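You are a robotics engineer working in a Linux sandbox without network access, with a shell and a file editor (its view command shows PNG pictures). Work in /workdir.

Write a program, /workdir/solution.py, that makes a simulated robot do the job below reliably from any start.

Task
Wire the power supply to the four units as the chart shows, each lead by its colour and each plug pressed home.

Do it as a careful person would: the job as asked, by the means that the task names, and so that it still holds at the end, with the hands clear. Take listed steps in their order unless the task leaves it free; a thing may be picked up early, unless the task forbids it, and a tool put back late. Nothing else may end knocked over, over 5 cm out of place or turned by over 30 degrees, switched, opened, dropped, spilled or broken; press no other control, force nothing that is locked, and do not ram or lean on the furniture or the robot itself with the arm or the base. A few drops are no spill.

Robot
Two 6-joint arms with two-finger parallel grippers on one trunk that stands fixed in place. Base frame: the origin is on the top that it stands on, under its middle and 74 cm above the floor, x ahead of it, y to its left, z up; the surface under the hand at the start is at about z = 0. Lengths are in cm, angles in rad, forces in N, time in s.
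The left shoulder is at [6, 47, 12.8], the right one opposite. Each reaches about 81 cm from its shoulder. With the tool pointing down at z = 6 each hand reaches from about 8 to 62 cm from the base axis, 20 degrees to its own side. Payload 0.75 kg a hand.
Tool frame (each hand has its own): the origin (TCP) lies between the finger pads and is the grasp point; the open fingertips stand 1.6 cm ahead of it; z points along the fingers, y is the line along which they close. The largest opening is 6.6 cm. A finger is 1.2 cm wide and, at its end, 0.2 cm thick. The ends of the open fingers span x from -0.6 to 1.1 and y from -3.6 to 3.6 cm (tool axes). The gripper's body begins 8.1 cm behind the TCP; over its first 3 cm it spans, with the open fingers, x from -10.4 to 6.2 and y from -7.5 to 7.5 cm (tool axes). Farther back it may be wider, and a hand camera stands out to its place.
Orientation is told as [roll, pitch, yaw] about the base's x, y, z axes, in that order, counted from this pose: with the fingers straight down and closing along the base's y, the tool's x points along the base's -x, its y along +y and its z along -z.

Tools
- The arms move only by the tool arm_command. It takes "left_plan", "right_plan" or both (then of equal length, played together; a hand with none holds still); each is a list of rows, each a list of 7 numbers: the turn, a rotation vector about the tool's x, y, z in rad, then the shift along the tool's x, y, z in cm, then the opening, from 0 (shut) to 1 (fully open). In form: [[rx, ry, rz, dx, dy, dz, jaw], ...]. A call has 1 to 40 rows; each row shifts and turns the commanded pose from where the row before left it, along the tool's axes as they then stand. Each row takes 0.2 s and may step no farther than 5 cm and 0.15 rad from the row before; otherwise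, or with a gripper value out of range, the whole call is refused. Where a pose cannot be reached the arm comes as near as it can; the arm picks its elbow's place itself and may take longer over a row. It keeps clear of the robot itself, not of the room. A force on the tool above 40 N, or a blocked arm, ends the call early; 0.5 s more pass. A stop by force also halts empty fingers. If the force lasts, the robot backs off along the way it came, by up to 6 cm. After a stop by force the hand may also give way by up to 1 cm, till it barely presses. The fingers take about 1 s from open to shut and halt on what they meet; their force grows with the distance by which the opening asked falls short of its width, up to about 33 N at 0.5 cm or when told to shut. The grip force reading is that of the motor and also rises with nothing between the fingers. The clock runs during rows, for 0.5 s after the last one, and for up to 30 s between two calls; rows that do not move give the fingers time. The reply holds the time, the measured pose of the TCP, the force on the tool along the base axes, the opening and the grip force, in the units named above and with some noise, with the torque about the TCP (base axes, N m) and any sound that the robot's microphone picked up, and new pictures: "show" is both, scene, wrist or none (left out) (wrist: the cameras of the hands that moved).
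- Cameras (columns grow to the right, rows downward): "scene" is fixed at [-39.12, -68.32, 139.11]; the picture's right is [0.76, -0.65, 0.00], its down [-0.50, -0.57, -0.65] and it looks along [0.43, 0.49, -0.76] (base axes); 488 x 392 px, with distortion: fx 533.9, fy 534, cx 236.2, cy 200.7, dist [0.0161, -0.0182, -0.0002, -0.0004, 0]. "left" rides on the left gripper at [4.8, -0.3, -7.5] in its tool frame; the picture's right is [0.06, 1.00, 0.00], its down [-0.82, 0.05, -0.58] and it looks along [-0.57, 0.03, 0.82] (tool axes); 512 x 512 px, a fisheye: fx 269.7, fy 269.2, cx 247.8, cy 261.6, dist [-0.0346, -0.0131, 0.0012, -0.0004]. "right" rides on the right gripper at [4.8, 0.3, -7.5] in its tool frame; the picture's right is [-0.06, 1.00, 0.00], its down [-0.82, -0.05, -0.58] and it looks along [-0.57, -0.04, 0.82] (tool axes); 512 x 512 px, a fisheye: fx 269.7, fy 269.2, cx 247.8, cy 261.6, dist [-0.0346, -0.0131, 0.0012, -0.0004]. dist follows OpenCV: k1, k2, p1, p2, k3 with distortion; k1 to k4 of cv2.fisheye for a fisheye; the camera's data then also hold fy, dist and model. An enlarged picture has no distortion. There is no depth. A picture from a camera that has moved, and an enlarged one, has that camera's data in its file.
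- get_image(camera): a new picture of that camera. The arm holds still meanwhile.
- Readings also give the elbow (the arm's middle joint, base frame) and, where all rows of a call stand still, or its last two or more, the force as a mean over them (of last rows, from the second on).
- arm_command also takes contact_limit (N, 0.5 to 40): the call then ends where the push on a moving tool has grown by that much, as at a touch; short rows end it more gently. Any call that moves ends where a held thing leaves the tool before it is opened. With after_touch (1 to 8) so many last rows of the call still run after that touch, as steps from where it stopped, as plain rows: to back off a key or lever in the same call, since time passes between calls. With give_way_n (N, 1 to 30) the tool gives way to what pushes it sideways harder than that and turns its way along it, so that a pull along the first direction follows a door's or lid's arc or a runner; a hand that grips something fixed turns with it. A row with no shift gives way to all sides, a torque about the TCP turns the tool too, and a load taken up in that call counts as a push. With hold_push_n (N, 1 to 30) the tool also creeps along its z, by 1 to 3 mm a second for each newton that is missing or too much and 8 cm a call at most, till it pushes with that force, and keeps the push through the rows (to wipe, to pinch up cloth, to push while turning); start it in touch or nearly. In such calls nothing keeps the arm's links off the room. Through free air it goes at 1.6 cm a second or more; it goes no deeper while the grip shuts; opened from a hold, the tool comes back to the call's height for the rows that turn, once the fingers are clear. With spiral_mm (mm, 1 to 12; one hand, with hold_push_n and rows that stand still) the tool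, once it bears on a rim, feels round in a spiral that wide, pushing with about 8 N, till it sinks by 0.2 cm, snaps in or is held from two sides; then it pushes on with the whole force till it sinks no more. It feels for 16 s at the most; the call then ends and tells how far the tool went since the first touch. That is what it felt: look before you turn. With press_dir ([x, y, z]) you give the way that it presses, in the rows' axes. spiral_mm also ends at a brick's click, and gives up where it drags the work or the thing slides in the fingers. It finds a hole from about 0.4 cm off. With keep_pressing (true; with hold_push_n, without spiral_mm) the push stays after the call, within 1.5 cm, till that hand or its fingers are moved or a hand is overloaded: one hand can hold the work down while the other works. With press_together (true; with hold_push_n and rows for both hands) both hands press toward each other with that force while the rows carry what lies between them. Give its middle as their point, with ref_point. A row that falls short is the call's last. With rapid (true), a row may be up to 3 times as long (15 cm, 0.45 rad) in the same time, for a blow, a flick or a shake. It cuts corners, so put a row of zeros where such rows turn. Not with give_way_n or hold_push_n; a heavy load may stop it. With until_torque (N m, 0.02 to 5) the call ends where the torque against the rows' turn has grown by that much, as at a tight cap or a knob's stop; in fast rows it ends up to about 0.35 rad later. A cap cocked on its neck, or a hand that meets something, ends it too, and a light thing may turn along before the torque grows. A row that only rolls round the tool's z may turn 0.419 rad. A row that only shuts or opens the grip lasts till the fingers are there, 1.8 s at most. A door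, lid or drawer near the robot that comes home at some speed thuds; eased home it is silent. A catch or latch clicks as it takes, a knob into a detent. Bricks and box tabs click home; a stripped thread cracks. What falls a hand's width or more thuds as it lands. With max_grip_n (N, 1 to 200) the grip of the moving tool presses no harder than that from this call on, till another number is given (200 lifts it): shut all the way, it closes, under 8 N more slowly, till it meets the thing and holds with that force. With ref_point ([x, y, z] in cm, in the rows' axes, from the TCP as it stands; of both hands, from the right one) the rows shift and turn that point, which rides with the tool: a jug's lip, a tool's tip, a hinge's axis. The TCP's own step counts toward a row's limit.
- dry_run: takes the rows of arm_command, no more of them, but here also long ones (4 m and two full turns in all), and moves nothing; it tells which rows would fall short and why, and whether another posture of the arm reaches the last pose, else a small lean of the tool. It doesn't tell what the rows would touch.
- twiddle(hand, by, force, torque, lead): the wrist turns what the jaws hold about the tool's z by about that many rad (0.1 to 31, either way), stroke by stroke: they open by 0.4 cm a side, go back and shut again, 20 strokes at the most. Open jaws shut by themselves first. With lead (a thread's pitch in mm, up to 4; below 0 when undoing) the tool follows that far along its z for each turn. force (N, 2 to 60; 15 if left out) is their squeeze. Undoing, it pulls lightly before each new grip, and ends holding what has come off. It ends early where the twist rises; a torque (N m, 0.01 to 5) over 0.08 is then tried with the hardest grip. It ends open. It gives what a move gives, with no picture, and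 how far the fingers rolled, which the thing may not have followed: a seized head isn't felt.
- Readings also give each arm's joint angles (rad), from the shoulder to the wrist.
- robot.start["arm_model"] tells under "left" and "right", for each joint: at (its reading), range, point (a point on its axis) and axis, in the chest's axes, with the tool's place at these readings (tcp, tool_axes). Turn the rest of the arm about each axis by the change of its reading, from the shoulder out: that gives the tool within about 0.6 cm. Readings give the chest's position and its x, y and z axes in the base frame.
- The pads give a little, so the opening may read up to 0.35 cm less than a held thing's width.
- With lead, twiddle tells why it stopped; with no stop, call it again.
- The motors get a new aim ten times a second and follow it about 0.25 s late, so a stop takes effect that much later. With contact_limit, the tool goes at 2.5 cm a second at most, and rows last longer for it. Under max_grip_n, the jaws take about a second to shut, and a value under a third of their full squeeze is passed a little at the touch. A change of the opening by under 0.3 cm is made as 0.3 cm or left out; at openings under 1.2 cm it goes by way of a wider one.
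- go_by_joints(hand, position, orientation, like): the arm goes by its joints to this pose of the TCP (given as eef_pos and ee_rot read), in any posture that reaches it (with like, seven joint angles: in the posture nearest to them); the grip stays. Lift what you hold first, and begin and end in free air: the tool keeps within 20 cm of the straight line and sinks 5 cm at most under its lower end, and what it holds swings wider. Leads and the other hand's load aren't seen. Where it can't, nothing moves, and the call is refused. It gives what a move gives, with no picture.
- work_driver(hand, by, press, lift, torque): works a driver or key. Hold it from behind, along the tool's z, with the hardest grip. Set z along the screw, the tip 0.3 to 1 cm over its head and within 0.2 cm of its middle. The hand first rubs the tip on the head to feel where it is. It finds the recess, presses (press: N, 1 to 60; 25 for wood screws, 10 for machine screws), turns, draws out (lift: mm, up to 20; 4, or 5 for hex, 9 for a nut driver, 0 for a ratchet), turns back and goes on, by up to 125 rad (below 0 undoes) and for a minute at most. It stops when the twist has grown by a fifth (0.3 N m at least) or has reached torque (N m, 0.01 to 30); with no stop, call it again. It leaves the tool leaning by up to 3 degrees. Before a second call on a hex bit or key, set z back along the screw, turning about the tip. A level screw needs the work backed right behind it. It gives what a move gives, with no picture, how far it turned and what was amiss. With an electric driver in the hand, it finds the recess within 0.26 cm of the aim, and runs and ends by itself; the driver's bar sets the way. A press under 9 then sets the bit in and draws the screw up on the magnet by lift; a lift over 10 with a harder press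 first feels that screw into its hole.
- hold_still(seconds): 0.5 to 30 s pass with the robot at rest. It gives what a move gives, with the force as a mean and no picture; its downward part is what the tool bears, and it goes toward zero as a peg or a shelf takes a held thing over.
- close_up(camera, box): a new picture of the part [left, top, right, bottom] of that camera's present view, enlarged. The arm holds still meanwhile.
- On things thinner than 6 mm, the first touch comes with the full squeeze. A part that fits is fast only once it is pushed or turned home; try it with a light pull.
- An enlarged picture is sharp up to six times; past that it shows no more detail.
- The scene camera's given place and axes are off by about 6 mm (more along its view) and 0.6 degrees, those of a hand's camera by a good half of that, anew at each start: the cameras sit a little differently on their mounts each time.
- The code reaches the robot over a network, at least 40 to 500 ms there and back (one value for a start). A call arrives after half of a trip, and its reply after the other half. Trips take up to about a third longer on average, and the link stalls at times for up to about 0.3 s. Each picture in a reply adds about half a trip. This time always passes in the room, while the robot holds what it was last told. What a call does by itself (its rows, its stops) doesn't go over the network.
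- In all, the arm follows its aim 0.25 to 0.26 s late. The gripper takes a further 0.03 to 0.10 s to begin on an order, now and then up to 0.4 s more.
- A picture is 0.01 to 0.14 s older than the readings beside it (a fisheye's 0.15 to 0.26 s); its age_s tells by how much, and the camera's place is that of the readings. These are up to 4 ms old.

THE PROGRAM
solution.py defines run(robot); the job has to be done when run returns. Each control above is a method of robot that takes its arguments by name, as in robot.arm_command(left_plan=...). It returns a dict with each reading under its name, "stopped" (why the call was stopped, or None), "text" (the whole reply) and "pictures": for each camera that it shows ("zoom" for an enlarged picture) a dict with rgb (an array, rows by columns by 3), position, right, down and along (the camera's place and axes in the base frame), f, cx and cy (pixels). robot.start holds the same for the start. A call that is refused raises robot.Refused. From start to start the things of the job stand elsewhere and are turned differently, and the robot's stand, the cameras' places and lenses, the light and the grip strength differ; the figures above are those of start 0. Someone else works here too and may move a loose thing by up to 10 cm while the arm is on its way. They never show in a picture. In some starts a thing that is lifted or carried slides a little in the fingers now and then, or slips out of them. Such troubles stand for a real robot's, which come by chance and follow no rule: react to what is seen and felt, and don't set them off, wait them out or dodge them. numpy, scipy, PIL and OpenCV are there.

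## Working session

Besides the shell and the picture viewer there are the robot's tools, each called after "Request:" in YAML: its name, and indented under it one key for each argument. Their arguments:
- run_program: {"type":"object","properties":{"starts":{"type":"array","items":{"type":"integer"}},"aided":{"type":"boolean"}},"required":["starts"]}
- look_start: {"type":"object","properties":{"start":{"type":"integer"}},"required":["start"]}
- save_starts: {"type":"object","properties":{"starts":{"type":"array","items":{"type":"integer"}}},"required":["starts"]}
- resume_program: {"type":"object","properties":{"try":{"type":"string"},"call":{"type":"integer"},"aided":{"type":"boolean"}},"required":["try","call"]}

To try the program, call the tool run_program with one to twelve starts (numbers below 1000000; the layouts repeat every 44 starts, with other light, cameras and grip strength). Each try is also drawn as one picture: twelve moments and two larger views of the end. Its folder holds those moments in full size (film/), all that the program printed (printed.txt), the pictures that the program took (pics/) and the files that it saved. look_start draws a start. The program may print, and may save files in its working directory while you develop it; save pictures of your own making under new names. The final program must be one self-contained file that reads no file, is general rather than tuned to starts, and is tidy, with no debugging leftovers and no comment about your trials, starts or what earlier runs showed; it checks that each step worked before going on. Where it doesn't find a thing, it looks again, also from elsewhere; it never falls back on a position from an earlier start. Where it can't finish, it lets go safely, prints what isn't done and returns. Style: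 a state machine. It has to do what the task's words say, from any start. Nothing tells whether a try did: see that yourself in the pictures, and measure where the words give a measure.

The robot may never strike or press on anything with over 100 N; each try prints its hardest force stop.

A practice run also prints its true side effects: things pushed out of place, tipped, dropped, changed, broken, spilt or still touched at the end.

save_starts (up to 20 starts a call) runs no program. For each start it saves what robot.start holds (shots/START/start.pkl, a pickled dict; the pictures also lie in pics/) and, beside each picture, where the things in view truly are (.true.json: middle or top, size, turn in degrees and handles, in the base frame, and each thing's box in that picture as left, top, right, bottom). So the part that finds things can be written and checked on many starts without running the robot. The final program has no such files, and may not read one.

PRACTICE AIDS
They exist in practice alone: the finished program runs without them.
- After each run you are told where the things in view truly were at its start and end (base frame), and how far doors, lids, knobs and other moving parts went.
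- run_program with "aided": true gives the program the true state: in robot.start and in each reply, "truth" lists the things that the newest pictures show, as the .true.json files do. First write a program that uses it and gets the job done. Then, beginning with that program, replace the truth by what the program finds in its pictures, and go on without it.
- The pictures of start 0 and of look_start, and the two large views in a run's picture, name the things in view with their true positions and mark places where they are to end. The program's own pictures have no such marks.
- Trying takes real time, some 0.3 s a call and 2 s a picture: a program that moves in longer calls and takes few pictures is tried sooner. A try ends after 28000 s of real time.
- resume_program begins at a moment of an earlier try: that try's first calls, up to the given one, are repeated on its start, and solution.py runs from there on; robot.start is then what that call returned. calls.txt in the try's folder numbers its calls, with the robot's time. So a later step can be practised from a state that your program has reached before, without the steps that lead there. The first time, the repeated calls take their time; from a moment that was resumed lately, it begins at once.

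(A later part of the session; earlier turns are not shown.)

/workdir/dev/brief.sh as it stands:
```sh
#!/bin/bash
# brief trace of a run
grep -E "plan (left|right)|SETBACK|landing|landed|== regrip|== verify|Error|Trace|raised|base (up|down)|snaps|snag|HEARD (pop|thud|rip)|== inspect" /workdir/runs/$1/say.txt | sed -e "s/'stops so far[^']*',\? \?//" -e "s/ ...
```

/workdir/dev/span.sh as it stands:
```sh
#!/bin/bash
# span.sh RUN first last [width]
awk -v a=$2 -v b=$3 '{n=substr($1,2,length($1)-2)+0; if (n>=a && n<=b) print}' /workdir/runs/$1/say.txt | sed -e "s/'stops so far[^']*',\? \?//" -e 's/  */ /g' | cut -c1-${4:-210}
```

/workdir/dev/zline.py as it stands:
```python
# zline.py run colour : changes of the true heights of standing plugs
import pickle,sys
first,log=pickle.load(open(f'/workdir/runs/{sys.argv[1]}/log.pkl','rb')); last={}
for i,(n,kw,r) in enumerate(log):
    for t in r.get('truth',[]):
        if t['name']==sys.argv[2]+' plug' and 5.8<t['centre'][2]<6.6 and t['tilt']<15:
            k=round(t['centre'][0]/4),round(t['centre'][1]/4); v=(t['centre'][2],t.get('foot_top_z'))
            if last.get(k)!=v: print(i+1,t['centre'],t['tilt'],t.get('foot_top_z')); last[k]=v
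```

View /workdir/runs/047_start72/film.png

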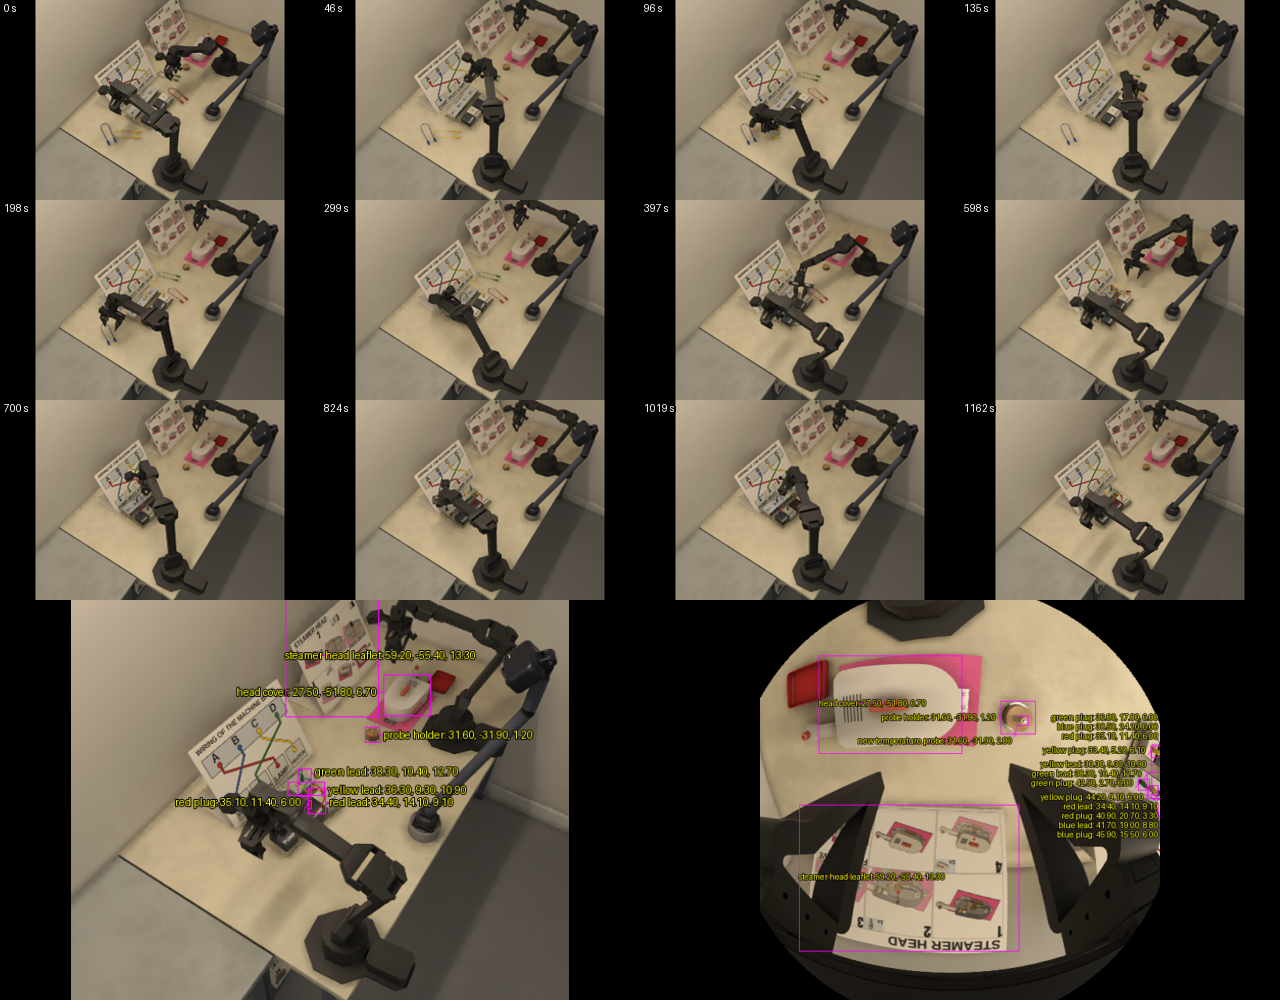

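```bash
cd /workdir && dev/span.sh 047_start72 204 240 190; echo ......; dev/span.sh 047_start72 352 395 190
```

```text
[204] landing [17.28 19.59 0.64] cs 100 bearing 170
[205] landed [([37.7, 13.2, 2.3], -96.0, 0)] TRUE [18.5, 18.5, 1.1] y95 t65 [33.8, 16.6, 10.5] y-172 t1
[205] == insert green t=356 wall=857
[206] look right marks 11 tool [34.12 15.38 11.3 ] resid [0.02 0.03 0.01]
[207] held [0.04 0.01 1.26] ax[0.8 0. 0.6] s0.97 change 0.25 world [33.94 16.34 10.51] ax[ 0.01 -0.01 -1. ] s0.97 tip [-0.09 -0.38 3.63] TRUE [18.5, 18.5, 1.1] y95 t65 [33.8, 16.6, 10.5] y-1
[209] look right marks 11 tool [34.19 15.79 9.07] resid [0.01 0.02 0.12]
[210] held [0.05 0.01 1.22] ax[0.81 0. 0.59] s0.95 change 0.05 world [34.01 16.73 8.3 ] ax[-0. -0.01 -1. ] s0.95 tip [-0.04 0.01 1.31] TRUE [18.6, 18.6, 1.0] y102 t73 [33.9, 17.0, 8.2] y-172
[211] nudge [ 0.03 -0.01 -0.46] tip [-0.05 0.07 0.76] F [3.4 3.2 4.3] 1.15
[212] nudge [ 0.04 -0.05 -0.27] tip [-0.13 0.02 0.56] F [-0.3 0.5 4.6] 1.15
[213] nudge [ 0.1 -0.01 -0.23] tip [-0.14 0.04 0.24] F [-1.7 -2.5 4.1] 1.15
[214] nudge [ 0.1 -0.03 0.01] tip [-0.02 -0.06 -0.08] F [-1.9 -3.6 3.5] 1.15
[214] bear 13.0 [34.21 15.75 7.75]
[215] nudge [-0.15 -0.26 -1.51] tip [-0.01 -0.06 -0.47] F [-11.5 -17.3 7.6] 1.15
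[215] pecked 0.47
[215] == press green t=367 wall=910
[215] bear 23.0 [34.21 15.75 7.75]
[216] nudge [-0.16 -0.27 -1.51] tip [-0.04 -0.05 -0.77] F [ 5.4 4.5 14.5] 1.15
[217] HEARD snap
[217] nudge [-0.15 -0.27 -1.51] tip [-0.04 -0.02 -1.1 ] F [-3.4 -7.2 18.5] 1.15
[218] nudge [-0.09 -0.2 -1.04] tip [ 0. -0.05 -1.17] F [ -9.6 -14.8 21.9] 1.15
[219] nudge [-0.07 -0.14 -0.7 ] tip [-0.01 -0.04 -1.22] F [ -6. -11.8 27.1] 1.15
[221] relax ["stopped in row 3 (right hand): the force on the tool changed by as much as was asked; the commanded pose now lies on the row's line, as far along as the tool got"] [34.22 15.73
[221] == release green t=377 wall=963
[222] relax ["stopped in row 3 (right hand): the force on the tool changed by as much as was asked; the commanded pose now lies on the row's line, as far along as the tool got"] [34.22 15.73
[223] grip 2.6 2.64 [34.22 15.73 6.53]
[225] snag [-0.15 -0.32 12. ] [34.11 12.39 15.1 ] [5.2 6.8 1.8]
[226] snag [-8. 0. -2.] [33.75 12.23 14.15] [-12.1 -15.8 -2.4]
[227] snag [0. 0. 6.] [33.21 12.26 15.52] [ 5.7 8.2 -0.2]
[228] snag [-8. 0. -2.] [32.95 12.15 14.89] [-11.1 -15.6 -4.6]
[229] snag [-0.35 -0.77 6. ] [32.63 11.52 15.28] [4.2 6.2 1.3]
[230] snag [-5.66 5.66 -2. ] [30.92 13.57 14.61] [ 6.9 12. 1.9]
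[231] snag [-0.8 -1.94 6. ] [30.95 12.79 14.76] [-10.6 -18. -4.2]
[232] feel [-5.66 5.66 -2. ] [27.65 17.81 12.69] [ -8.2 -26.7 -6. ]
[233] snag [-1.41 -4.23 6. ] [27.5 17.61 12.23] [-10.6 -21.5 -3.9]
[234] snag [-0. -8. -2.] [27.22 17.31 11.54] [-11.9 -21.3 -3.3]
[235] snag [-1.09 -3.31 6. ] [27.07 17.01 11.04] [-2.4 -5. 1.4]
[236] snag [-0. -8. -2.] [27.08 16.71 10.44] [ -9.9 -20.3 -1.2]
[237] snag [-0.85 -2.58 6. ] [26.94 16.45 10.15] [ -9.2 -17.6 -0.2]
[237] == choose_lead green t=412 wall=1105
[237] == find_plugs green t=412 wall=1105
......
[352] picked 1.15 [0.11 0.01 1.2 ] ax[0.94 0. 0.35] s0.97
[352] == relay red t=621 wall=1701
[355] == pivot red t=628 wall=1745
[355] bear 10.0 [16.22 15.3 1.97]
[359] swung 25.910260999392673 F [-2. 0.5 12.7] 1.15 [16.61 15.65 1.59] pitch 45.026504321222625
[360] relax [] [16.64 15.63 1.58] [ 1.9 -3.2 4.6]
[363] inhand [0.16 0.03 1.1 ] ax[0.83 0.01 0.56] s0.96 angle 56 change 0.13 TRUE [33.2, 10.3, 6.0] y101 t1 [15.4, 15.6, 4.1] y142 t102
[363] == carry red t=636 wall=1780
[364] == insert red t=645 wall=1823
[365] look left marks 0 tool [43.57 22.45 9.94] resid [0. 0. 0.]
[366] held [0.19 0.02 1.05] ax[0.83 0.01 0.56] s0.94 change 0.06 world [43.19 21.8 9.19] ax[-0.02 0.02 -1. ] s0.94 tip [-0.88 -0.37 2.32] TRUE [35.1, 11.4, 6.0] y92 t1 [43.3, 22.2, 9.1] y3 t
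[368] look left marks 0 tool [44.59 22.93 9.22] resid [0. 0. 0.]
[369] held [0.19 0.03 1.07] ax[0.82 0.01 0.58] s0.95 change 0.07 world [44.23 22.23 8.47] ax[-0. -0.02 -1. ] s0.95 tip [ 0.21 -0.03 1.6 ] TRUE [35.1, 11.4, 6.0] y92 t1 [44.1, 22.4, 8.4] y4 t
[370] nudge [-0.16 0.02 -0.67] tip [0.24 0.03 1.08] F [-0.6 -0.2 6.6] 1.15
[371] nudge [-0.18 -0.02 -0.51] tip [0.24 0.2 0.59] F [-0.2 -0.1 5.7] 1.15
[372] nudge [-0.18 -0.15 -0.26] tip [0.07 0.12 0.27] F [ 2.4 -0.8 4.9] 1.15
[373] nudge [-0.05 -0.09 -0.02] tip [-0.01 0.12 0.15] F [ 2.3 -0.5 4.8] 1.15
[374] nudge [ 0.01 -0.09 0.04] tip [-0.04 0.07 0.13] F [-5.7 2. 4.7] 1.15
[374] bear 13.0 [44.37 22.89 7.64]
[375] nudge [-0.08 0.13 -0.67] tip [-0.16 -0.01 -0.34] F [-5.6 0.4 5.5] 1.15
[376] nudge [ 0.01 0.21 -0.67] tip [-0.27 0.15 -0.98] F [-4.8 0.5 8.4] 1.15
[376] pecked 0.98
[376] == press red t=657 wall=1903
[376] bear 23.0 [44.37 22.89 7.64]
[377] nudge [ 0.08 0.1 -0.66] tip [-0.35 0.06 -1.6 ] F [-9.2 1.9 7.1] 1.15
[378] relax [] [44.01 22.91 6.01] [-4.4 1.6 6.9]
[379] look left marks 0 tool [44.01 22.91 6.01] resid [0. 0. 0.]
[380] inhand [0.15 0.03 1.12] ax[0.84 0.01 0.54] s0.96 angle 57 change 0.04 TRUE [35.1, 11.4, 6.0] y92 t1 [43.5, 22.5, 5.2] y4 t3
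[380] held [0.15 0.03 1.12] ax[0.84 0.01 0.54] s0.96 change 0.04 world [43.61 22.19 5.23] ax[ 0. 0.06 -1. ] s0.96 tip [-0.4 0.11 -1.63] TRUE [35.1, 11.4, 6.0] y92 t1 [43.5, 22.5, 5.2] y4 t3
[380] == release red t=660 wall=1926
[381] relax [] [44.01 22.91 6.01] [-4.8 1.2 8.2]
[382] grip 2.6 2.33 [43.55 23.2 6.06]
[384] feel [0. 0. 8.] [45.35 25.72 14.92] [ 0.1 -1.2 -6.9]
[384] == choose_lead red t=670 wall=1961
[384] == inspect red t=670 wall=1961
[385] look left marks 11 tool [45.35 25.72 14.93] resid [-0. 0.01 -0. ]
[386] seated A None dist 16 TRUE [35.1, 11.4, 6.0] y92 t1 [40.9, 20.7, 3.3] y21 t11
[388] look left marks 15 tool [40.21 30.06 17.64] resid [-0.07 -0.03 0.01]
[389] seated A None dist 26 TRUE [35.1, 11.4, 6.0] y92 t1 [40.9, 20.7, 3.3] y21 t11
[391] look left marks 14 tool [34.96 22.91 17.65] resid [-0.03 -0. -0.07]
[392] seated A None dist 27 TRUE [35.1, 11.4, 6.0] y92 t1 [40.9, 20.7, 3.3] y21 t11
[394] look left marks 13 tool [39.37 14.64 18.34] resid [ 0. -0. 0.04]
[395] seated A None dist 26 TRUE [35.1, 11.4, 6.0] y92 t1 [40.9, 20.7, 3.3] y21 t11
[395] cord at mouth -105 1
[395] == choose_lead red t=684 wall=1988
[395] == find_plugs red t=684 wall=1988
```

```bash
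cd /workdir && cat dev/rows.py | head -30; python dev/rows.py 047_start72 364 364 2; python dev/pics.py 047_start72 3 460 362 365 368 385 388 391; cat src/75_cell.py
```

```text
# python dev/rows.py run first last : commanded path of these calls
exec(open('/workdir/dev/load.py').read())
first,d=pickle.load(open(f'/workdir/runs/{sys.argv[1]}/log.pkl','rb'))
for i in range(int(sys.argv[2]),int(sys.argv[3])+1):
    n,kw,r=d[i-1]; prev=next(x[2] for x in d[i-2::-1] if 'left_eef_pos' in x[2])
    side=next((s for s in SIDES if s+'_plan' in kw),None)
    print(i,n,side,{k:v for k,v in kw.items() if not k.endswith('_plan')})
    if side:
        p=reading_of(prev,side)
        for k,row in enumerate(kw[side+'_plan']):
            p=p@Pose(turn(row[:3]),row[3:6])
            if k%int(sys.argv[4] if len(sys.argv)>4 else 1)==0 or k==len(kw[side+'_plan'])-1: print('    ',k+1,p.p,'z',p.R[:,2],'x',p.R[:,0])
    if 'left_eef_pos' in r:
        for s in ([side] if side else SIDES): print('  ->',s,r[s+'_eef_pos'],'F',r[s+'_contact_force'],'M',r[s+'_moment'],'q',r[s+'_joint angles'],r['stopped'])
364 arm_command left {}
     1 [14.73 17.3   5.26] z [-0.38 -0.54 -0.75] x [-0.45 -0.6   0.66]
     3 [15.26 17.17  8.57] z [-0.29 -0.43 -0.85] x [-0.51 -0.69  0.52]
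     5 [15.83 16.96 11.  ] z [-0.14 -0.23 -0.96] x [-0.56 -0.78  0.27]
     7 [16.19 16.69 13.52] z [ 0.02 -0.   -1.  ] x [-0.57 -0.82 -0.01]
     9 [18.21 17.08 14.08] z [ 0.13 -0.02 -0.99] x [-0.72 -0.69 -0.08]
     11 [20.65 17.67 14.1 ] z [ 0.21 -0.12 -0.97] x [-0.86 -0.49 -0.12]
     13 [23.04 18.28 14.04] z [ 0.25 -0.23 -0.94] x [-0.94 -0.27 -0.19]
     15 [25.38 18.92 13.89] z [ 0.26 -0.34 -0.9 ] x [-0.96 -0.04 -0.27]
     17 [27.68 19.58 13.66] z [ 0.24 -0.46 -0.86] x [-0.92  0.19 -0.36]
     19 [29.96 20.21 13.4 ] z [ 0.18 -0.56 -0.81] x [-0.81  0.39 -0.44]
     21 [32.25 20.82 13.17] z [ 0.08 -0.64 -0.76] x [-0.64  0.55 -0.53]
     23 [34.63 21.42 13.01] z [-0.03 -0.7  -0.71] x [-0.44  0.65 -0.62]
     25 [37.11 22.04 12.91] z [-0.15 -0.73 -0.67] x [-0.21  0.69 -0.69]
     27 [39.69 22.66 12.85] z [-0.28 -0.72 -0.64] x [ 0.02  0.66 -0.75]
     29 [42.37 23.27 12.82] z [-0.4  -0.67 -0.62] x [ 0.25  0.57 -0.78]
     31 [43.14 23.57  9.52] z [-0.44 -0.65 -0.62] x [ 0.32  0.53 -0.79]
     32 [43.09 23.61  8.28] z [-0.44 -0.65 -0.62] x [ 0.32  0.53 -0.79]
  -> left [42.69, 22.65, 8.97] F [-2.9, 0.0, 5.6] M [0.18, 0.26, -0.18] q [0.246, 0.553, 0.0, 1.504, 0.827, 1.545, -2.149] None


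# ---------------------------------------------------------------- the robot and what it sees

class Cell:
    """The two arms, their cameras, the running calibration and the room."""

    def __init__(self, robot):
        self.robot, self.reply = robot, robot.start
        start = robot.start
        chest = Pose(Rotation.from_matrix(np.array(start["chest axes"]).T).as_matrix(), start["chest position"])
        kinematics = {side: Kinematics(start["arm_model"][side], chest) for side in SIDES}
        mounts = {side: reading_of(start, side).inverse() @ View(start["pictures"][side]).pose for side in SIDES}
        self.calibration = Calibration(kinematics, mounts)
        self.room = Room(self.calibration)
        self.arms = {side: Arm(self, side) for side in SIDES}
        self.finder = BaseFinder()
        self.heard = Counter()

    def call(self, control, **arguments):
        """Uses one of the robot's controls, counting the sounds of plugs that snap home or pop out."""
        reply = getattr(self.robot, control)(**arguments)
        self.heard.update(sound for sound in ("snap", "pop") if sound in str(reply.get("heard")))
        return reply

    def _hand_view(self, arm, picture, light=None):
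        mount = self.calibration.mount(arm.side)
        view = View(picture, mount, arm.opening(), light)
        view.pose = arm.tool() @ mount
        return view

    def first_picture(self, arm):
        return self._hand_view(arm, self.robot.start["pictures"][arm.side])

    def picture(self, arm):
        return self._hand_view(arm, self.call("get_image", camera=arm.side)["pictures"][arm.side])

    def look(self, arm):
        """A new picture from the arm's camera, placed by the base where that shows in it."""
        view = self.picture(arm)
        view.marks = self._sight_base(arm, view)
        if not view.marks and self._marks_due(view) >= 12 and self._seek_base(view, 13.0, 30):
            view.marks = self._sight_base(arm, view)
        return view

    def _marks_due(self, view):
        marks = self.calibration.base()(np.c_[self.finder.marks[:, :2], np.full(len(self.finder.marks), TOP)])
        distance = norm(marks - view.pose.p, axis=1)
        return np.sum(view.shows(marks) & (distance < 36) & (view.pose.p[2] - TOP > 0.3 * distance))

    def _sight_base(self, arm, view):
        """Corrects the calibration and the view's pose by the base's print; returns how many marks agree."""
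        calibration, read, q = self.calibration, arm.reading(), arm.joints()
        expected, _, cov = calibration.expect(arm.side, read, q)
        spread = 2 * np.sqrt(np.diag(cov)) + np.r_[[0.2] * 3, rad([0.5] * 3)]
        unsure = spread[3:].max() > rad(2.5)
        camera, marks, cov = self.finder.locate(view, expected, spread, reach=4.0 if unsure else 1.5,
                                                yaws=rad([-6, -3, 0, 3, 6] if unsure else [0]),
                                                tilts=rad([-3, 0, 3] if unsure else [0]))
        if len(marks) < (7 if unsure else 4):
            return 0
        if not calibration.observe(arm.side, read, q, camera, cov):
            if len(marks) < 8:
                return 0
            calibration.place_base(calibration.base(), 1.5)
            if not calibration.observe(arm.side, read, q, camera, cov):
                return 0
        view.pose = calibration.base() @ camera
        return len(marks)

    def find_base(self, arm, view):
        """Searches the whole bench ahead of the robot for the base, whose units face the robot."""
        self.calibration.place_base(Pose(turn(UP * rad(-90)), [32.0, 5.0, 0.0]), 25.0)
        return self._seek_base(view, 25.0, 24) and self._sight_base(arm, view) > 0

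    def _seek_base(self, view, reach, swing):
        """Searches the view for the base within reach and swing (degrees) of where it was thought to be."""
        prior = self.calibration.base().inverse() @ view.pose
        camera, marks, _ = self.finder.locate(view, prior, np.r_[[2.0] * 3, rad([4] * 3)], reach, enough=12,
                                              yaws=rad(np.arange(-swing, swing + 1, 3)), tilts=rad([-3, 0, 3]))
        if len(marks) < 10:
            return False
        base = view.pose @ camera.inverse()
        self.calibration.place_base(Pose(base.R, base(UP * TOP)), 3.0)
        return True

    def close_up(self, arm, view, point, radius):
        """An enlarged picture of what lies within radius of point; the arm has not moved since view."""
        half = np.clip(view.focal[0] * radius / norm(point - view.pose.p), 42, 110)
        middle = np.clip(view.pixels(point), half, view.size - 1 - half)
        box = [int(value) for value in (*(middle - half), *(middle + half))]
        zoom = self._hand_view(arm, self.call("close_up", camera=arm.side, box=box)["pictures"]["zoom"], view.light)
        zoom.pose, zoom.marks = view.pose, view.marks
        return zoom

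    def viewpoints(self, arm, target, distance, **options):
        return arm.planner.viewpoints(arm.tool(), target, distance, self.calibration.mount(arm.side), **options)

    def visit(self, arm, viewpoints):
        """Looks from the cheapest of the viewpoints that the arm has a free way to; None if there is none."""
        for _, pose in sorted(viewpoints, key=by_cost)[:4]:
            way = arm.way_to(pose, FULL_OPENING)
            if way is not None:
                arm.travel(pose, FULL_OPENING, way=way)
                return self.look(arm)
        return None

    def look_round(self, arm, target, distance, count=2):
        """Views of target along different lines of sight."""
        views = []
        for _ in range(count):
            view = self.visit(arm, self.viewpoints(arm, target, distance, taken=[target - v.pose.p for v in views]))
            if view is not None:
                views.append(view)
        return views
```

View /workdir/tmp/m.png

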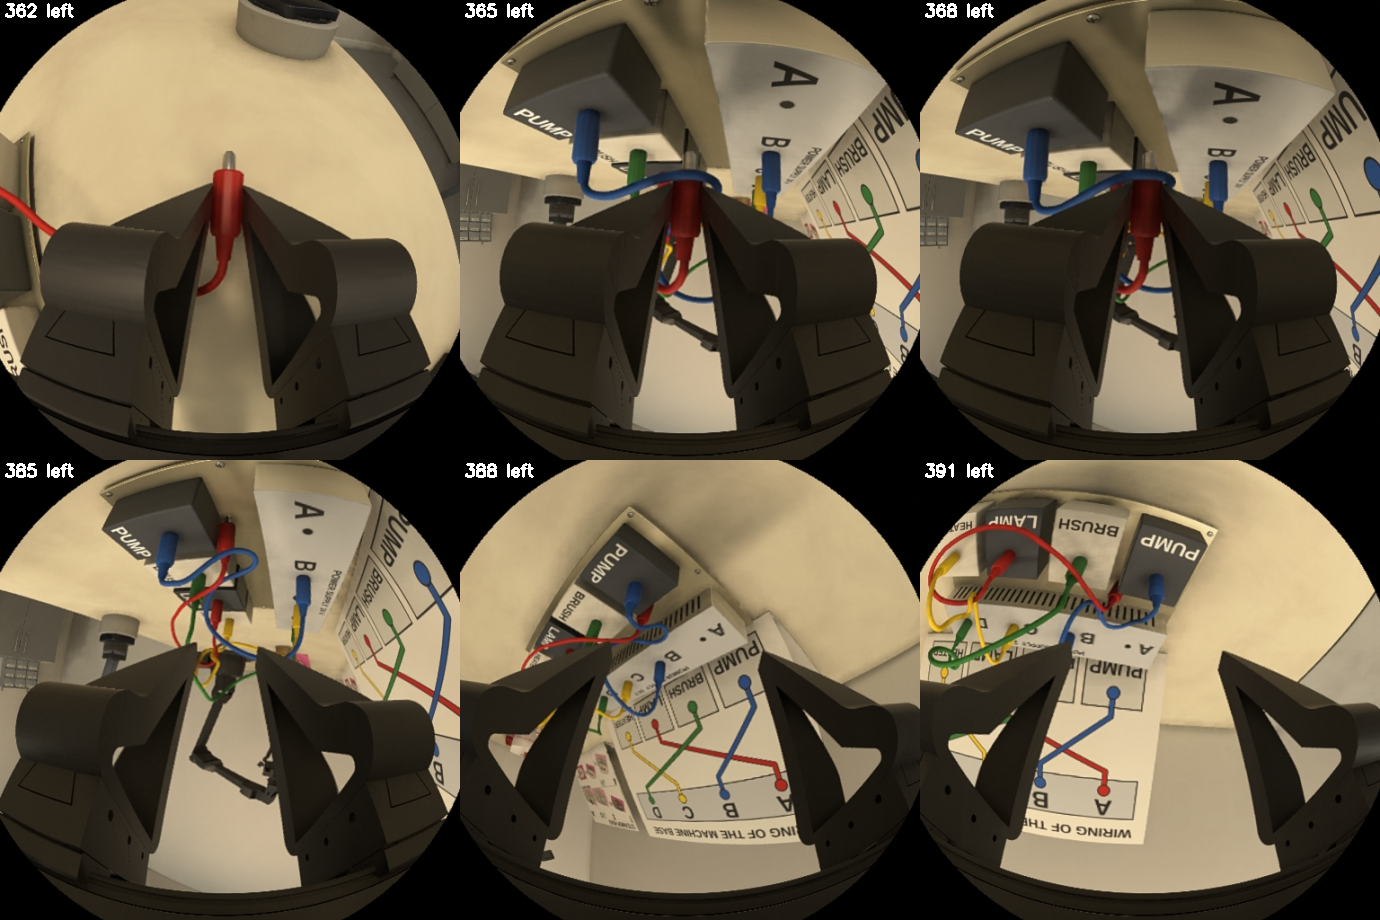

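```bash
cd /workdir && for a in "72 yellow" "66 blue" "69 green" "88 green"; do set -- $a; echo "--- $a"; python dev/zline.py 047_start$1 $2 | tail -12; done; echo; grep -c "marks 0" runs/04[47]_*/say.txt; for d in runs/04[47]_*; do awk '/== /{s=$3} /look .* marks [0-4] /{if (s=="insert"||s=="press"||s=="regrip") print FILENAME, s, $1, $5}' $d/say.txt; done
```

```text
--- 72 yellow
227 [32.7, 3.7, 6.1] 5 [3.7, 8.4]
231 [42.5, 9.3, 6.0] 2 [3.6, 8.4]
232 [32.3, 4.0, 6.1] 9 [3.6, 8.5]
233 [32.3, 3.9, 6.1] 8 [3.7, 8.5]
257 [42.5, 9.4, 6.0] 3 [3.7, 8.4]
261 [32.6, 3.7, 6.1] 2 [3.7, 8.4]
264 [32.6, 3.8, 6.1] 1 [3.8, 8.4]
276 [32.5, 3.8, 6.1] 1 [3.7, 8.4]
277 [32.2, 3.7, 6.1] 11 [3.6, 8.5]
278 [32.3, 3.7, 6.1] 6 [3.7, 8.5]
325 [42.5, 9.4, 6.0] 1 [3.7, 8.3]
353 [42.5, 9.4, 6.0] 3 [3.7, 8.4]
--- 66 blue
392 [34.0, 14.5, 6.2] 4 [3.8, 8.5]
395 [33.9, 14.5, 6.2] 5 [3.8, 8.6]
423 [34.0, 14.5, 6.2] 2 [3.9, 8.6]
425 [34.1, 14.5, 6.2] 2 [3.8, 8.5]
427 [34.1, 14.4, 6.2] 3 [3.8, 8.6]
428 [34.1, 14.5, 6.2] 1 [3.8, 8.5]
430 [34.0, 14.4, 6.2] 3 [3.8, 8.5]
495 [34.0, 14.4, 6.2] 4 [3.8, 8.6]
538 [24.4, 20.7, 6.0] 1 [3.6, 8.3]
542 [24.4, 20.7, 6.0] 1 [3.7, 8.3]
544 [24.4, 20.7, 6.0] 1 [3.6, 8.3]
612 [34.1, 14.4, 6.2] 4 [3.9, 8.6]
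--- 69 green
490 [41.3, 3.1, 6.5] 3 [4.1, 8.8]
492 [41.3, 3.1, 6.5] 3 [4.1, 8.9]
521 [41.3, 3.2, 6.5] 5 [4.2, 8.9]
522 [41.4, 3.2, 6.5] 5 [4.1, 8.9]
551 [41.2, 2.9, 6.1] 4 [3.7, 8.5]
553 [41.2, 2.9, 6.1] 5 [3.7, 8.4]
554 [41.3, 2.9, 6.0] 5 [3.7, 8.4]
556 [41.3, 3.0, 6.1] 2 [3.7, 8.4]
918 [31.0, 15.5, 6.5] 1 [4.1, 8.8]
919 [31.0, 15.5, 6.4] 1 [4.0, 8.7]
920 [31.0, 15.5, 6.0] 1 [3.6, 8.3]
948 [31.0, 15.5, 6.0] 1 [3.7, 8.3]
--- 88 green
291 [38.1, 4.0, 6.1] 3 [3.7, 8.4]
293 [38.1, 4.0, 6.1] 3 [3.7, 8.5]
322 [38.1, 4.0, 6.1] 2 [3.7, 8.4]
329 [38.1, 4.0, 6.1] 2 [3.8, 8.4]
336 [28.6, 17.0, 6.5] 1 [4.2, 8.9]
337 [28.6, 17.0, 6.4] 1 [4.1, 8.8]
338 [28.6, 17.1, 6.4] 1 [4.0, 8.7]
339 [28.6, 17.0, 6.2] 1 [3.8, 8.5]
340 [28.6, 17.1, 6.0] 1 [3.6, 8.3]
406 [38.2, 4.0, 6.1] 2 [3.7, 8.4]
407 [38.2, 4.0, 6.1] 3 [3.7, 8.5]
418 [38.2, 4.0, 6.1] 3 [3.7, 8.4]

runs/044_start107/say.txt:14
runs/044_start114/say.txt:14
runs/044_start45/say.txt:16
runs/044_start46/say.txt:6
runs/044_start52/say.txt:14
runs/044_start54/say.txt:7
runs/044_start56/say.txt:7
runs/044_start58/say.txt:5
runs/044_start61/say.txt:7
runs/044_start62/say.txt:9
runs/044_start71/say.txt:8
runs/044_start99/say.txt:9
runs/047_start64/say.txt:7
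runs/047_start65/say.txt:6
runs/047_start66/say.txt:11
runs/047_start67/say.txt:4
runs/047_start68/say.txt:9
runs/047_start69/say.txt:8
runs/047_start72/say.txt:10
runs/047_start73/say.txt:8
runs/047_start88/say.txt:4
runs/047_start91/say.txt:5
runs/047_start92/say.txt:8
runs/047_start93/say.txt:5
runs/044_start107/say.txt press [420] 0
runs/044_start107/say.txt regrip [459] 0
runs/044_start107/say.txt press [472] 0
runs/044_start107/say.txt regrip [514] 0
runs/044_start107/say.txt regrip [567] 0
runs/044_start107/say.txt press [583] 0
runs/044_start107/say.txt regrip [626] 0
runs/044_start107/say.txt press [641] 0
runs/044_start114/say.txt insert [280] 0
runs/044_start114/say.txt insert [318] 0
runs/044_start114/say.txt insert [321] 0
runs/044_start114/say.txt insert [324] 0
runs/044_start45/say.txt insert [438] 0
runs/044_start45/say.txt insert [518] 4
runs/044_start45/say.txt insert [521] 0
runs/044_start45/say.txt insert [617] 0
runs/044_start45/say.txt insert [891] 0
runs/044_start46/say.txt press [385] 0
runs/044_start46/say.txt press [461] 0
runs/044_start52/say.txt insert [302] 0
runs/044_start54/say.txt press [457] 0
runs/044_start56/say.txt insert [248] 4
runs/044_start56/say.txt press [371] 0
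runs/044_start58/say.txt insert [337] 0
runs/044_start58/say.txt regrip [417] 4
runs/044_start58/say.txt press [433] 0
runs/047_start65/say.txt insert [431] 0
runs/047_start68/say.txt insert [597] 0
runs/047_start69/say.txt insert [269] 4
runs/047_start69/say.txt insert [393] 4
runs/047_start69/say.txt insert [396] 4
runs/047_start69/say.txt insert [434] 4
runs/047_start69/say.txt insert [511] 0
runs/047_start69/say.txt press [527] 0
runs/047_start72/say.txt insert [365] 0
runs/047_start72/say.txt insert [368] 0
runs/047_start72/say.txt press [379] 0
runs/047_start73/say.txt insert [488] 0
runs/047_start91/say.txt insert [433] 4
runs/047_start93/say.txt press [628] 0
```

```bash
cd /workdir && dev/span.sh 047_start88 262 292 175 | cut -c1-175; echo ....; dev/span.sh 047_start69 540 560 175
```

```text
[264] loose [ 35.72 -18.99 0.64] ax[-0.98 -0.21 -0.02] s0.97 inhand [-0.11 -0.08 1.73] F 1.3 TRUE [35.4, -18.9, 0.7] y102 t90 [36.3, -23.0, 0.7] y102 t90
[267] loose [ 35.72 -18.99 0.64] ax[-0.98 -0.21 -0.02] s0.96 inhand [-0.07 -0.06 1.31] F 2.5 TRUE [35.4, -18.9, 0.7] y102 t90 [36.3, -23.0, 0.7] y102 t90
[268] grip 0.0 1.14 [ 36.19 -18.83 1.69]
[269] picked 1.14 [-0.07 -0.06 1.31] ax[0.86 0. 0.52] s0.96
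[269] == carry green t=386 wall=982
[272] landing [27.65 -9.2 0.64] cs 120 bearing -130
[273] landed [([32.8, 13.8, 2.3], -89.0, 0)] TRUE [38.1, 3.8, 10.0] y-153 t1 [32.8, -5.0, 1.1] y-20 t65
[273] == insert green t=399 wall=1029
[274] look right marks 11 tool [39.05 2.64 10.5 ] resid [0.04 0.02 0.01]
[275] held [-0.13 0.05 1.2 ] ax[ 0.86 -0. 0.52] s0.97 change 0.17 world [38.45 3.57 9.99] ax[-0. 0. -1.] s0.97 tip [-0.02 -0.15 3.1 ] TRUE [38.2, 3.8, 10.0] y-153 t1 [32.8, -5
[277] look right marks 7 tool [39.24 2.81 9.06] resid [ 0.01 0.03 -0.1 ]
[278] held [-0.13 0.06 1.17] ax[ 0.86 -0. 0.51] s0.97 change 0.05 world [38.66 3.71 8.57] ax[ 0.01 -0.01 -1. ] s0.97 tip [ 0.19 -0.11 1.74] TRUE [38.3, 3.9, 8.5] y-153 t1 [33.
[279] nudge [-0.14 0.08 -0.78] tip [0.19 0.1 1.15] F [2.2 1.4 3.3] 1.14
[280] nudge [-0.14 -0.07 -0.56] tip [-0.07 0.08 0.64] F [2.4 1.4 4. ] 1.14
[281] nudge [ 0.05 -0.06 -0.29] tip [-0.11 0.05 0.24] F [-3.3 -3.1 2.9] 1.14
[282] nudge [ 0.08 -0.04 0.01] tip [-0.1 0.05 0.24] F [-1.8 -3. 2.9] 1.14
[283] nudge [ 0.08 -0.04 -0.03] tip [-0.1 0.04 0.21] F [-3.4 -3. 4. ] 1.14
[284] nudge [ 0.08 -0.03 -0. ] tip [-0.09 0.04 0.08] F [-13. -10.8 2.8] 1.14
[284] bear 13.0 [39.08 2.9 7.31]
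[285] nudge [-0.04 -0.29 -1.16] tip [-0.1 0.04 -0.07] F [-3.1 -1.7 7.9] 1.14
[286] nudge [-0.01 -0.23 -0.91] tip [-0.12 0.04 -0.28] F [-5.7 -3.9 12.6] 1.14
[286] pecked 0.28
[286] == press green t=409 wall=1074
[286] bear 23.0 [39.08 2.9 7.31]
[287] nudge [-0.01 -0.29 -1.16] tip [-0.12 0.06 -0.46] F [ 0.1 0.1 17.9] 1.14
[288] nudge [ 0. -0.27 -0.91] tip [-0.12 0.03 -0.61] F [ 3.3 2.6 21.2] 1.14
[289] nudge [-0.05 -0.12 -0.53] tip [-0.12 0.04 -0.68] F [ 1.2 0.8 22.9] 1.14
[290] nudge [-0.25 0.22 -0.53] tip [-0.12 0.04 -0.74] F [-5.1 -6.4 26. ] 1.14
[291] HEARD snap
[291] nudge [ 0.36 -0.81 -0.53] tip [-0.12 -0.02 -1.15] F [-5.2 -2.3 27.2] 1.16
[292] nudge [-0.6 0.83 -0.53] tip [-0.11 -0.02 -1.15] F [-11.1 -15.7 32.2] 1.16
....
[540] seated D [41.14 3.03 6.48] ax[ 0.01 -0.13 -0.99] s0.97 gap 0.55 dist 16 TRUE [30.8, -6.7, 1.4] y-179 t55 [41.3, 3.2, 6.5] y-162 t4
[544] look right marks 5 tool [41.09 2.79 9.87] resid [ 0. -0.02 0. ]
[545] seated D [41.14 3. 6.47] ax[ 0.01 -0.11 -0.99] s0.97 gap 0.53 dist 12 TRUE [30.8, -6.7, 1.4] y-179 t55 [41.3, 3.2, 6.5] y-162 t4
[548] grip 0.0 0.61 [41.08 2.85 9.78]
[548] == press green t=656 wall=2064
[548] bear 23.0 [41.22 2.45 10.19]
[549] nudge [-0.1 -0.62 -1.25] tip [-0.09 0.5 -0.4 ] F [ 2.9 4.1 10.1] 0.61
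[550] nudge [-0.15 -0.67 -1.25] tip [-0.09 0.51 -0.41] F [ 8.3 10. 15.4] 0.61
[551] HEARD snap
[551] nudge [-0.15 -0.67 -1.25] tip [-0.19 0.01 -0.8 ] F [ 6.2 7.2 18. ] 0.61
[552] nudge [-0.05 -0.26 -0.95] tip [-0.21 -0.04 -0.85] F [ 3.5 4.7 23.4] 0.61
[553] nudge [-0.1 -0.14 -0.57] tip [-0.2 -0.05 -0.87] F [ 5.9 8.7 27.1] 0.61
[554] relax [] [41.1 2.41 9.34] [4.2 5.3 1.1]
[554] == release green t=665 wall=2116
[555] relax [] [41.1 2.41 9.34] [4.2 6.2 0.8]
[556] grip 2.6 2.58 [41.22 2.37 9.38]
[558] feel [0. 0. 2.] [40.59 -0.11 13.36] [ 0.9 0.7 -7.8]
[558] == choose_lead green t=670 wall=2132
[558] == find_plugs green t=670 wall=2132
[560] look right marks 4 tool [ 29.53 -10.08 13.99] resid [-0.23 -0.16 -0.13]
```

```bash
cd /workdir && dev/brief.sh 047_start66 120 | sed -n 1,40p; grep -E "seated B|cord at mouth|HEARD" runs/047_start66/say.txt | sed 's/  */ /g' | cut -c1-130 | head -50
```

```text
[48] plan left 90 cost 11.2 yellow [32.48 34.31 0.57] (array([29.43, 47.22, 0.64]), 105) 
[69] plan left 52 cost 7.1 yellow [27.52 29.74 0.79] HEATER 
[84] landing [10.31 9.53 0.64] cs -160 bearing 150
[85] landed TRUE [14.3, 3.0, 1.2] y-125 t63 [25.2, 0.9, 10.3] y-71 t2
[143] plan left 58 cost 4.3 yellow [14.31 2.92 0.92] C 
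[189] plan left 58 cost 5.6 blue [ 7.34 25.05 0.51] PUMP 
[203] landing [32.75 35.51 0.64] cs 20 bearing 60
[204] landed TRUE [32.8, 35.2, 1.6] y3 t50 [24.4, 20.5, 10.0] y110 t2
[231] plan left 52 cost 2.9 blue [32.94 35.05 0.66] B 
[248] !! SETBACK pick the blue plug lies too close to something []
[260] plan left 52 cost 4.1 blue [15.46 33.85 1.06] B 
[312] == inspect blue t=401 wall=1154
[314] == regrip blue t=401 wall=1157
[342] == inspect blue t=426 wall=1254
[353] == regrip blue t=442 wall=1285
[364] !! SETBACK regrip the plug in socket B is not to be seen []
[368] == inspect blue t=456 wall=1309
[371] == regrip blue t=458 wall=1315
[401] == inspect blue t=492 wall=1435
[406] == regrip blue t=497 wall=1448
[435] == inspect blue t=526 wall=1573
[445] plan right 105 cost 18.0 green [ 25.44 -14.54 0.38] (array([ 10.48, -18.05, 0.64]), 180) 
[466] plan right 52 cost 14.0 green [ 18.05 -26.57 1.32] D 
[483] landing [ 25.94 -13.29 0.64] cs 130 bearing -120
[484] landed TRUE [26.4, -10.5, 1.1] y157 t65 [34.6, 1.4, 10.1] y-139 t1
[508] plan right 52 cost 7.5 green [ 26.39 -10.22 1.06] BRUSH 
[552] plan right 90 cost 18.6 red [12.17 -9.82 0.62] (array([ 6.72, -18.75, 0.64]), -120) 
[573] plan left 52 cost 16.9 red [ 6.8 -18.6 0.62] LAMP 
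[597] landing [11.73 18.49 0.64] cs -159 bearing 140
[598] landed TRUE [15.1, 12.5, 0.9] y-129 t76 [24.9, 7.7, 9.1] y-58 t2
[626] plan left 64 cost 7.8 red [15. 12.41 0.73] A 
[662] == verify red t=814 wall=2499
[666] == verify red t=819 wall=2508
[667] wall 2515
[132] HEARD snap
[177] HEARD snap
[217] HEARD snap
[314] seated B [34. 14.61 6.3 ] ax[-0.07 -0.01 -1. ] s0.81 gap 0.36 dist 15 TRUE [34.0, 14.4, 6.2] y-128 t4 [24.4, 20.7, 6.0] y109
[317] seated B [33.62 14.24 6.02] ax[ 0.2 0.27 -0.94] s0.83 gap 0.15 dist 18 TRUE [34.0, 14.4, 6.2] y-128 t4 [24.4, 20.7, 6.0] y10
[320] seated B [33.77 14.47 6.26] ax[ 0.06 0.11 -0.99] s0.79 gap 0.32 dist 14 TRUE [34.0, 14.4, 6.2] y-128 t4 [24.4, 20.7, 6.0] y1
[325] seated B [33.78 14.38 6.18] ax[ 0.08 0.12 -0.99] s0.81 gap 0.25 dist 11 TRUE [34.0, 14.4, 6.2] y-128 t4 [24.4, 20.7, 6.0] y1
[344] seated B [33.77 14.42 6.1 ] ax[ 0.08 0.12 -0.99] s0.82 gap 0.17 dist 13 TRUE [34.1, 14.4, 6.2] y-131 t4 [24.4, 20.7, 6.0] y1
[347] seated B [33.93 14.44 6.02] ax[-0.04 0.07 -1. ] s0.83 gap 0.08 dist 25 TRUE [34.1, 14.4, 6.2] y-131 t4 [24.4, 20.7, 6.0] y10
[350] seated B [33.96 14.36 6.02] ax[-0.02 0.18 -0.98] s0.72 gap 0.09 dist 25 TRUE [34.1, 14.4, 6.2] y-131 t4 [24.4, 20.7, 6.0] y1
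[353] seated B [33.69 14.55 6.45] ax[ 0.04 0.08 -1. ] s0.70 gap 0.51 dist 25 TRUE [34.1, 14.4, 6.2] y-131 t4 [24.4, 20.7, 6.0] y10
[356] seated B [33.77 14.48 6.32] ax[ 0.05 0.12 -0.99] s0.71 gap 0.39 dist 19 TRUE [34.1, 14.4, 6.2] y-131 t4 [24.4, 20.7, 6.0] y1
[359] seated B [33.77 14.57 6.21] ax[ 0.02 0.06 -1. ] s0.64 gap 0.27 dist 15 TRUE [34.1, 14.4, 6.2] y-131 t4 [24.4, 20.7, 6.0] y10
[364] seated B None dist 12 TRUE [34.1, 14.4, 6.2] y-131 t4 [24.4, 20.7, 6.0] y109 t1
[371] seated B [33.86 14.56 6.5 ] ax[ 0.02 0.06 -1. ] s0.82 gap 0.56 dist 25 TRUE [34.1, 14.4, 6.2] y-131 t4 [24.4, 20.7, 6.0] y10
[374] seated B [33.77 14.41 6.28] ax[ 0.07 0.15 -0.99] s0.74 gap 0.36 dist 19 TRUE [34.1, 14.4, 6.2] y-131 t4 [24.4, 20.7, 6.0] y1
[377] seated B [33.82 14.46 6.24] ax[ 0.05 0.1 -0.99] s0.81 gap 0.31 dist 15 TRUE [34.1, 14.4, 6.2] y-131 t4 [24.4, 20.7, 6.0] y10
[382] seated B [33.77 14.37 6.09] ax[ 0.08 0.16 -0.98] s0.80 gap 0.17 dist 11 TRUE [34.1, 14.4, 6.2] y-131 t4 [24.4, 20.7, 6.0] y1
[403] seated B [33.8 14.42 6.07] ax[ 0.07 0.13 -0.99] s0.77 gap 0.14 dist 15 TRUE [34.0, 14.4, 6.2] y-128 t4 [24.4, 20.7, 6.0] y10
[406] seated B [33.94 14.38 6.19] ax[-0.04 0.06 -1. ] s0.83 gap 0.25 dist 25 TRUE [34.0, 14.4, 6.2] y-128 t4 [24.4, 20.7, 6.0] y10
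[409] seated B [33.77 14.45 6.32] ax[ 0.08 0.12 -0.99] s0.79 gap 0.39 dist 19 TRUE [34.0, 14.4, 6.2] y-128 t4 [24.4, 20.7, 6.0] y1
[412] seated B [33.77 14.44 6.22] ax[ 0.08 0.11 -0.99] s0.79 gap 0.29 dist 15 TRUE [34.0, 14.4, 6.2] y-128 t4 [24.4, 20.7, 6.0] y1
[417] seated B [33.71 14.41 6.14] ax[ 0.11 0.15 -0.98] s0.80 gap 0.22 dist 11 TRUE [34.0, 14.4, 6.2] y-128 t4 [24.4, 20.7, 6.0] y1
[437] seated B [33.76 14.44 6.11] ax[ 0.09 0.12 -0.99] s0.80 gap 0.18 dist 14 TRUE [34.0, 14.4, 6.2] y-129 t4 [24.4, 20.7, 6.0] y1
[440] seated B [33.9 14.38 6.21] ax[-0.01 0.06 -1. ] s0.83 gap 0.27 dist 25 TRUE [34.0, 14.4, 6.2] y-129 t4 [24.4, 20.7, 6.0] y109
[497] HEARD snap
[539] HEARD snap
[613] HEARD snap
[656] HEARD snap
```

```bash
cd /workdir && python dev/pics.py 047_start66 4 340 285 288 291 314 347 350 353 440; dev/span.sh 047_start66 280 294 150; cat src/45_cord.py
```

```text
[280] picked 1.17 [-0.07 -0.11 1.01] ax[0.79 0.09 0.61] s0.97
[280] == carry blue t=366 wall=967
[281] == insert blue t=372 wall=996
[282] look left marks 15 tool [34.59 14.97 10.52] resid [ 0.03 0.03 -0.1 ]
[283] held [-0.09 0.04 0.92] ax[ 0.81 -0.01 0.59] s0.90 change 0.18 world [33.99 14.47 10.02] ax[-0.04 0.1 -0.99] s0.90 tip [-0.01 0.03 3.22] TRUE [34
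[285] look left marks 14 tool [34.53 15.09 8.75] resid [ 0.05 -0.03 -0.08]
[286] held [-0.09 0.03 0.93] ax[ 0.8 -0.01 0.6 ] s0.87 change 0.04 world [33.94 14.54 8.27] ax[-0.01 -0.01 -1. ] s0.87 tip [-0.04 -0.06 1.46] TRUE [34
[287] nudge [ 0.03 0.05 -0.57] tip [-0.08 -0.08 0.81] F [ 5.1 -2.2 3.2] 1.17
[288] nudge [ 0.06 0.06 -0.3 ] tip [-0.07 -0.02 0.72] F [-4.4 1.7 2.7] 1.17
[289] nudge [ 0.05 0.01 -0.36] tip [-0.07 0.02 0.45] F [-3.1 1.7 5.2] 1.17
[289] bear 13.0 [34.53 15.14 7.3 ]
[290] nudge [-0.01 0.17 -0.66] tip [ 0.07 -0.02 0.31] F [-2.2 0.5 11.1] 1.17
[290] pecked -0.31
[291] relax [] [34.47 14.99 7.66] [ 1. -0.3 1.4]
[292] bear 13.0 [34.32 14.96 7.61]
[293] nudge [-0.12 0.14 -0.66] tip [0.13 0.15 0.07] F [ 5.2 -3.4 -1.7] 1.17
[294] nudge [-0.17 0.09 -0.66] tip [ 0.09 0.17 -0.22] F [11.2 -5.7 1.9] 1.17


# ---------------------------------------------------------------- cords

CORD_LENGTH = 27
BENDS = np.array([(0.0, 0.0)] + [(rad(bend), (k + ring / 2) * np.pi / 4)
                                 for ring, bend in enumerate((10, 22, 40)) for k in range(8)])


def cord_between(first, second):
    """The likely run of a cord from one plug to the other."""
    t = np.linspace(0, 1, 19)[:, None]
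    a, b = first.at(RELIEF_END), second.at(RELIEF_END)
    for swell in np.arange(2.0, 20.0):
        run = (1 - t) ** 2 * (a * (1 + 2 * t) - 3 * t * swell * first.axis) \
            + t ** 2 * (b * (3 - 2 * t) - 3 * (1 - t) * swell * second.axis)
        if norm(np.diff(run, axis=0), axis=1).sum() > CORD_LENGTH:
            break
    return np.maximum(run, [-np.inf, -np.inf, CORD_RADIUS])


class CordTracer(PlugFinder):
    """Follows a cord through the views, a centimetre at a time, keeping the likeliest runs."""

    def _misfits(self, points):
        """For each view, how badly the points fit its patches; a hidden point counts as half a miss."""
        misfits = []
        for view in self.views:
            depth = view.sample(view.colour_depth(self.colour), view.pixels(points), -9)
            miss = np.clip(0.1 - depth * norm(points - view.pose.p, axis=1) / view.focal[0], 0, None) ** 2
            misfits.append(np.where(self._seen(view, points), miss / (miss + 0.2), 0.35))
        return np.array(misfits)

    def solitary(self, points):
        """Whether some view shows that no other lead comes within the open fingers' span of each point."""
        return np.any([view.shows(points) & view.uncovered(self.colour, view.pixels(points),
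                                                           1.7 * view.focal[0] / norm(points - view.pose.p, axis=1))
                       for view in self.views], axis=0)

    def passing(self, mouth):
        """The misfit of the likeliest way for the cord to lie on the top right by that mouth, and on which side."""
        bearings, offsets = np.meshgrid(np.arange(24) * np.pi / 12, [0.45, 0.7, 0.95])
        sides, along = level(bearings.ravel())[:, None], np.linspace(-1.5, 1.5, 9)[:, None]
        points = mouth + CORD_RADIUS * UP + (offsets.reshape(-1, 1, 1) - along ** 2 / 5) * sides \
            + along * np.cross(UP, sides)
        misfits = self._misfits(points.reshape(-1, 3)).reshape(-1, *points.shape[:2]).mean(axis=(0, 2))
        return misfits.min(), sides[misfits.argmin(), 0]

    def _impossible(self, points):
        local = self.base.local(points)[:, None]
        in_block = np.all((local > BLOCKS[:, 0]) & (local < BLOCKS[:, 1]), axis=2).any(axis=1)
        in_foot = (norm((local - FEET)[..., :2], axis=2).min(axis=1) < FOOT_RADIUS) & (points[:, 2] < 1)
        return in_block | in_foot

    def trace(self, plug, twin=None):
        """The cord's run from the plug (to its twin, if that is known), and how many views show each point of it."""
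        runs, ways, costs = plug.at(RELIEF_END)[None, None], -plug.axis[None], np.zeros(1)
        bends, rounds = BENDS.T[..., None]
        for left in range(CORD_LENGTH - 1, -1, -1):
            u = unit(np.cross(ways, [0.02, 0.01, 1.0]))[:, None]
            v = np.cross(ways[:, None], u)
            ways = np.cos(bends) * ways[:, None] + np.sin(bends) * (np.cos(rounds) * u + np.sin(rounds) * v)
            points, ways = (runs[:, -1:] + ways).reshape(-1, 3), ways.reshape(-1, 3)
            costs = (costs[:, None] + 2 * BENDS[:, 0] ** 2).ravel() + self._misfits(points).sum(axis=0) \
                + 2 * self._impossible(points) + 4 * np.clip(CORD_RADIUS - points[:, 2], 0, None) ** 2
            outlook = costs
            if twin is not None:
                near = min(left, 2)
                lacking = norm(points - twin.at(RELIEF_END - near), axis=1) - (left - near)
                outlook = costs + 0.7 * np.clip(lacking, 0, None) ** 2
            order = np.argsort(outlook)[:4000]
            cells = np.round(np.c_[points / 0.4, ways / 0.5][order]).astype(np.int64) @ 997 ** np.arange(6)
            kept = order[np.sort(np.unique(cells, return_index=True)[1])[:500]]
            runs = np.concatenate([runs[kept // len(BENDS)], points[kept, None]], axis=1)
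            ways, costs = ways[kept], costs[kept]
        return runs[0], np.sum(self._misfits(runs[0]) < 0.3, axis=0)
```

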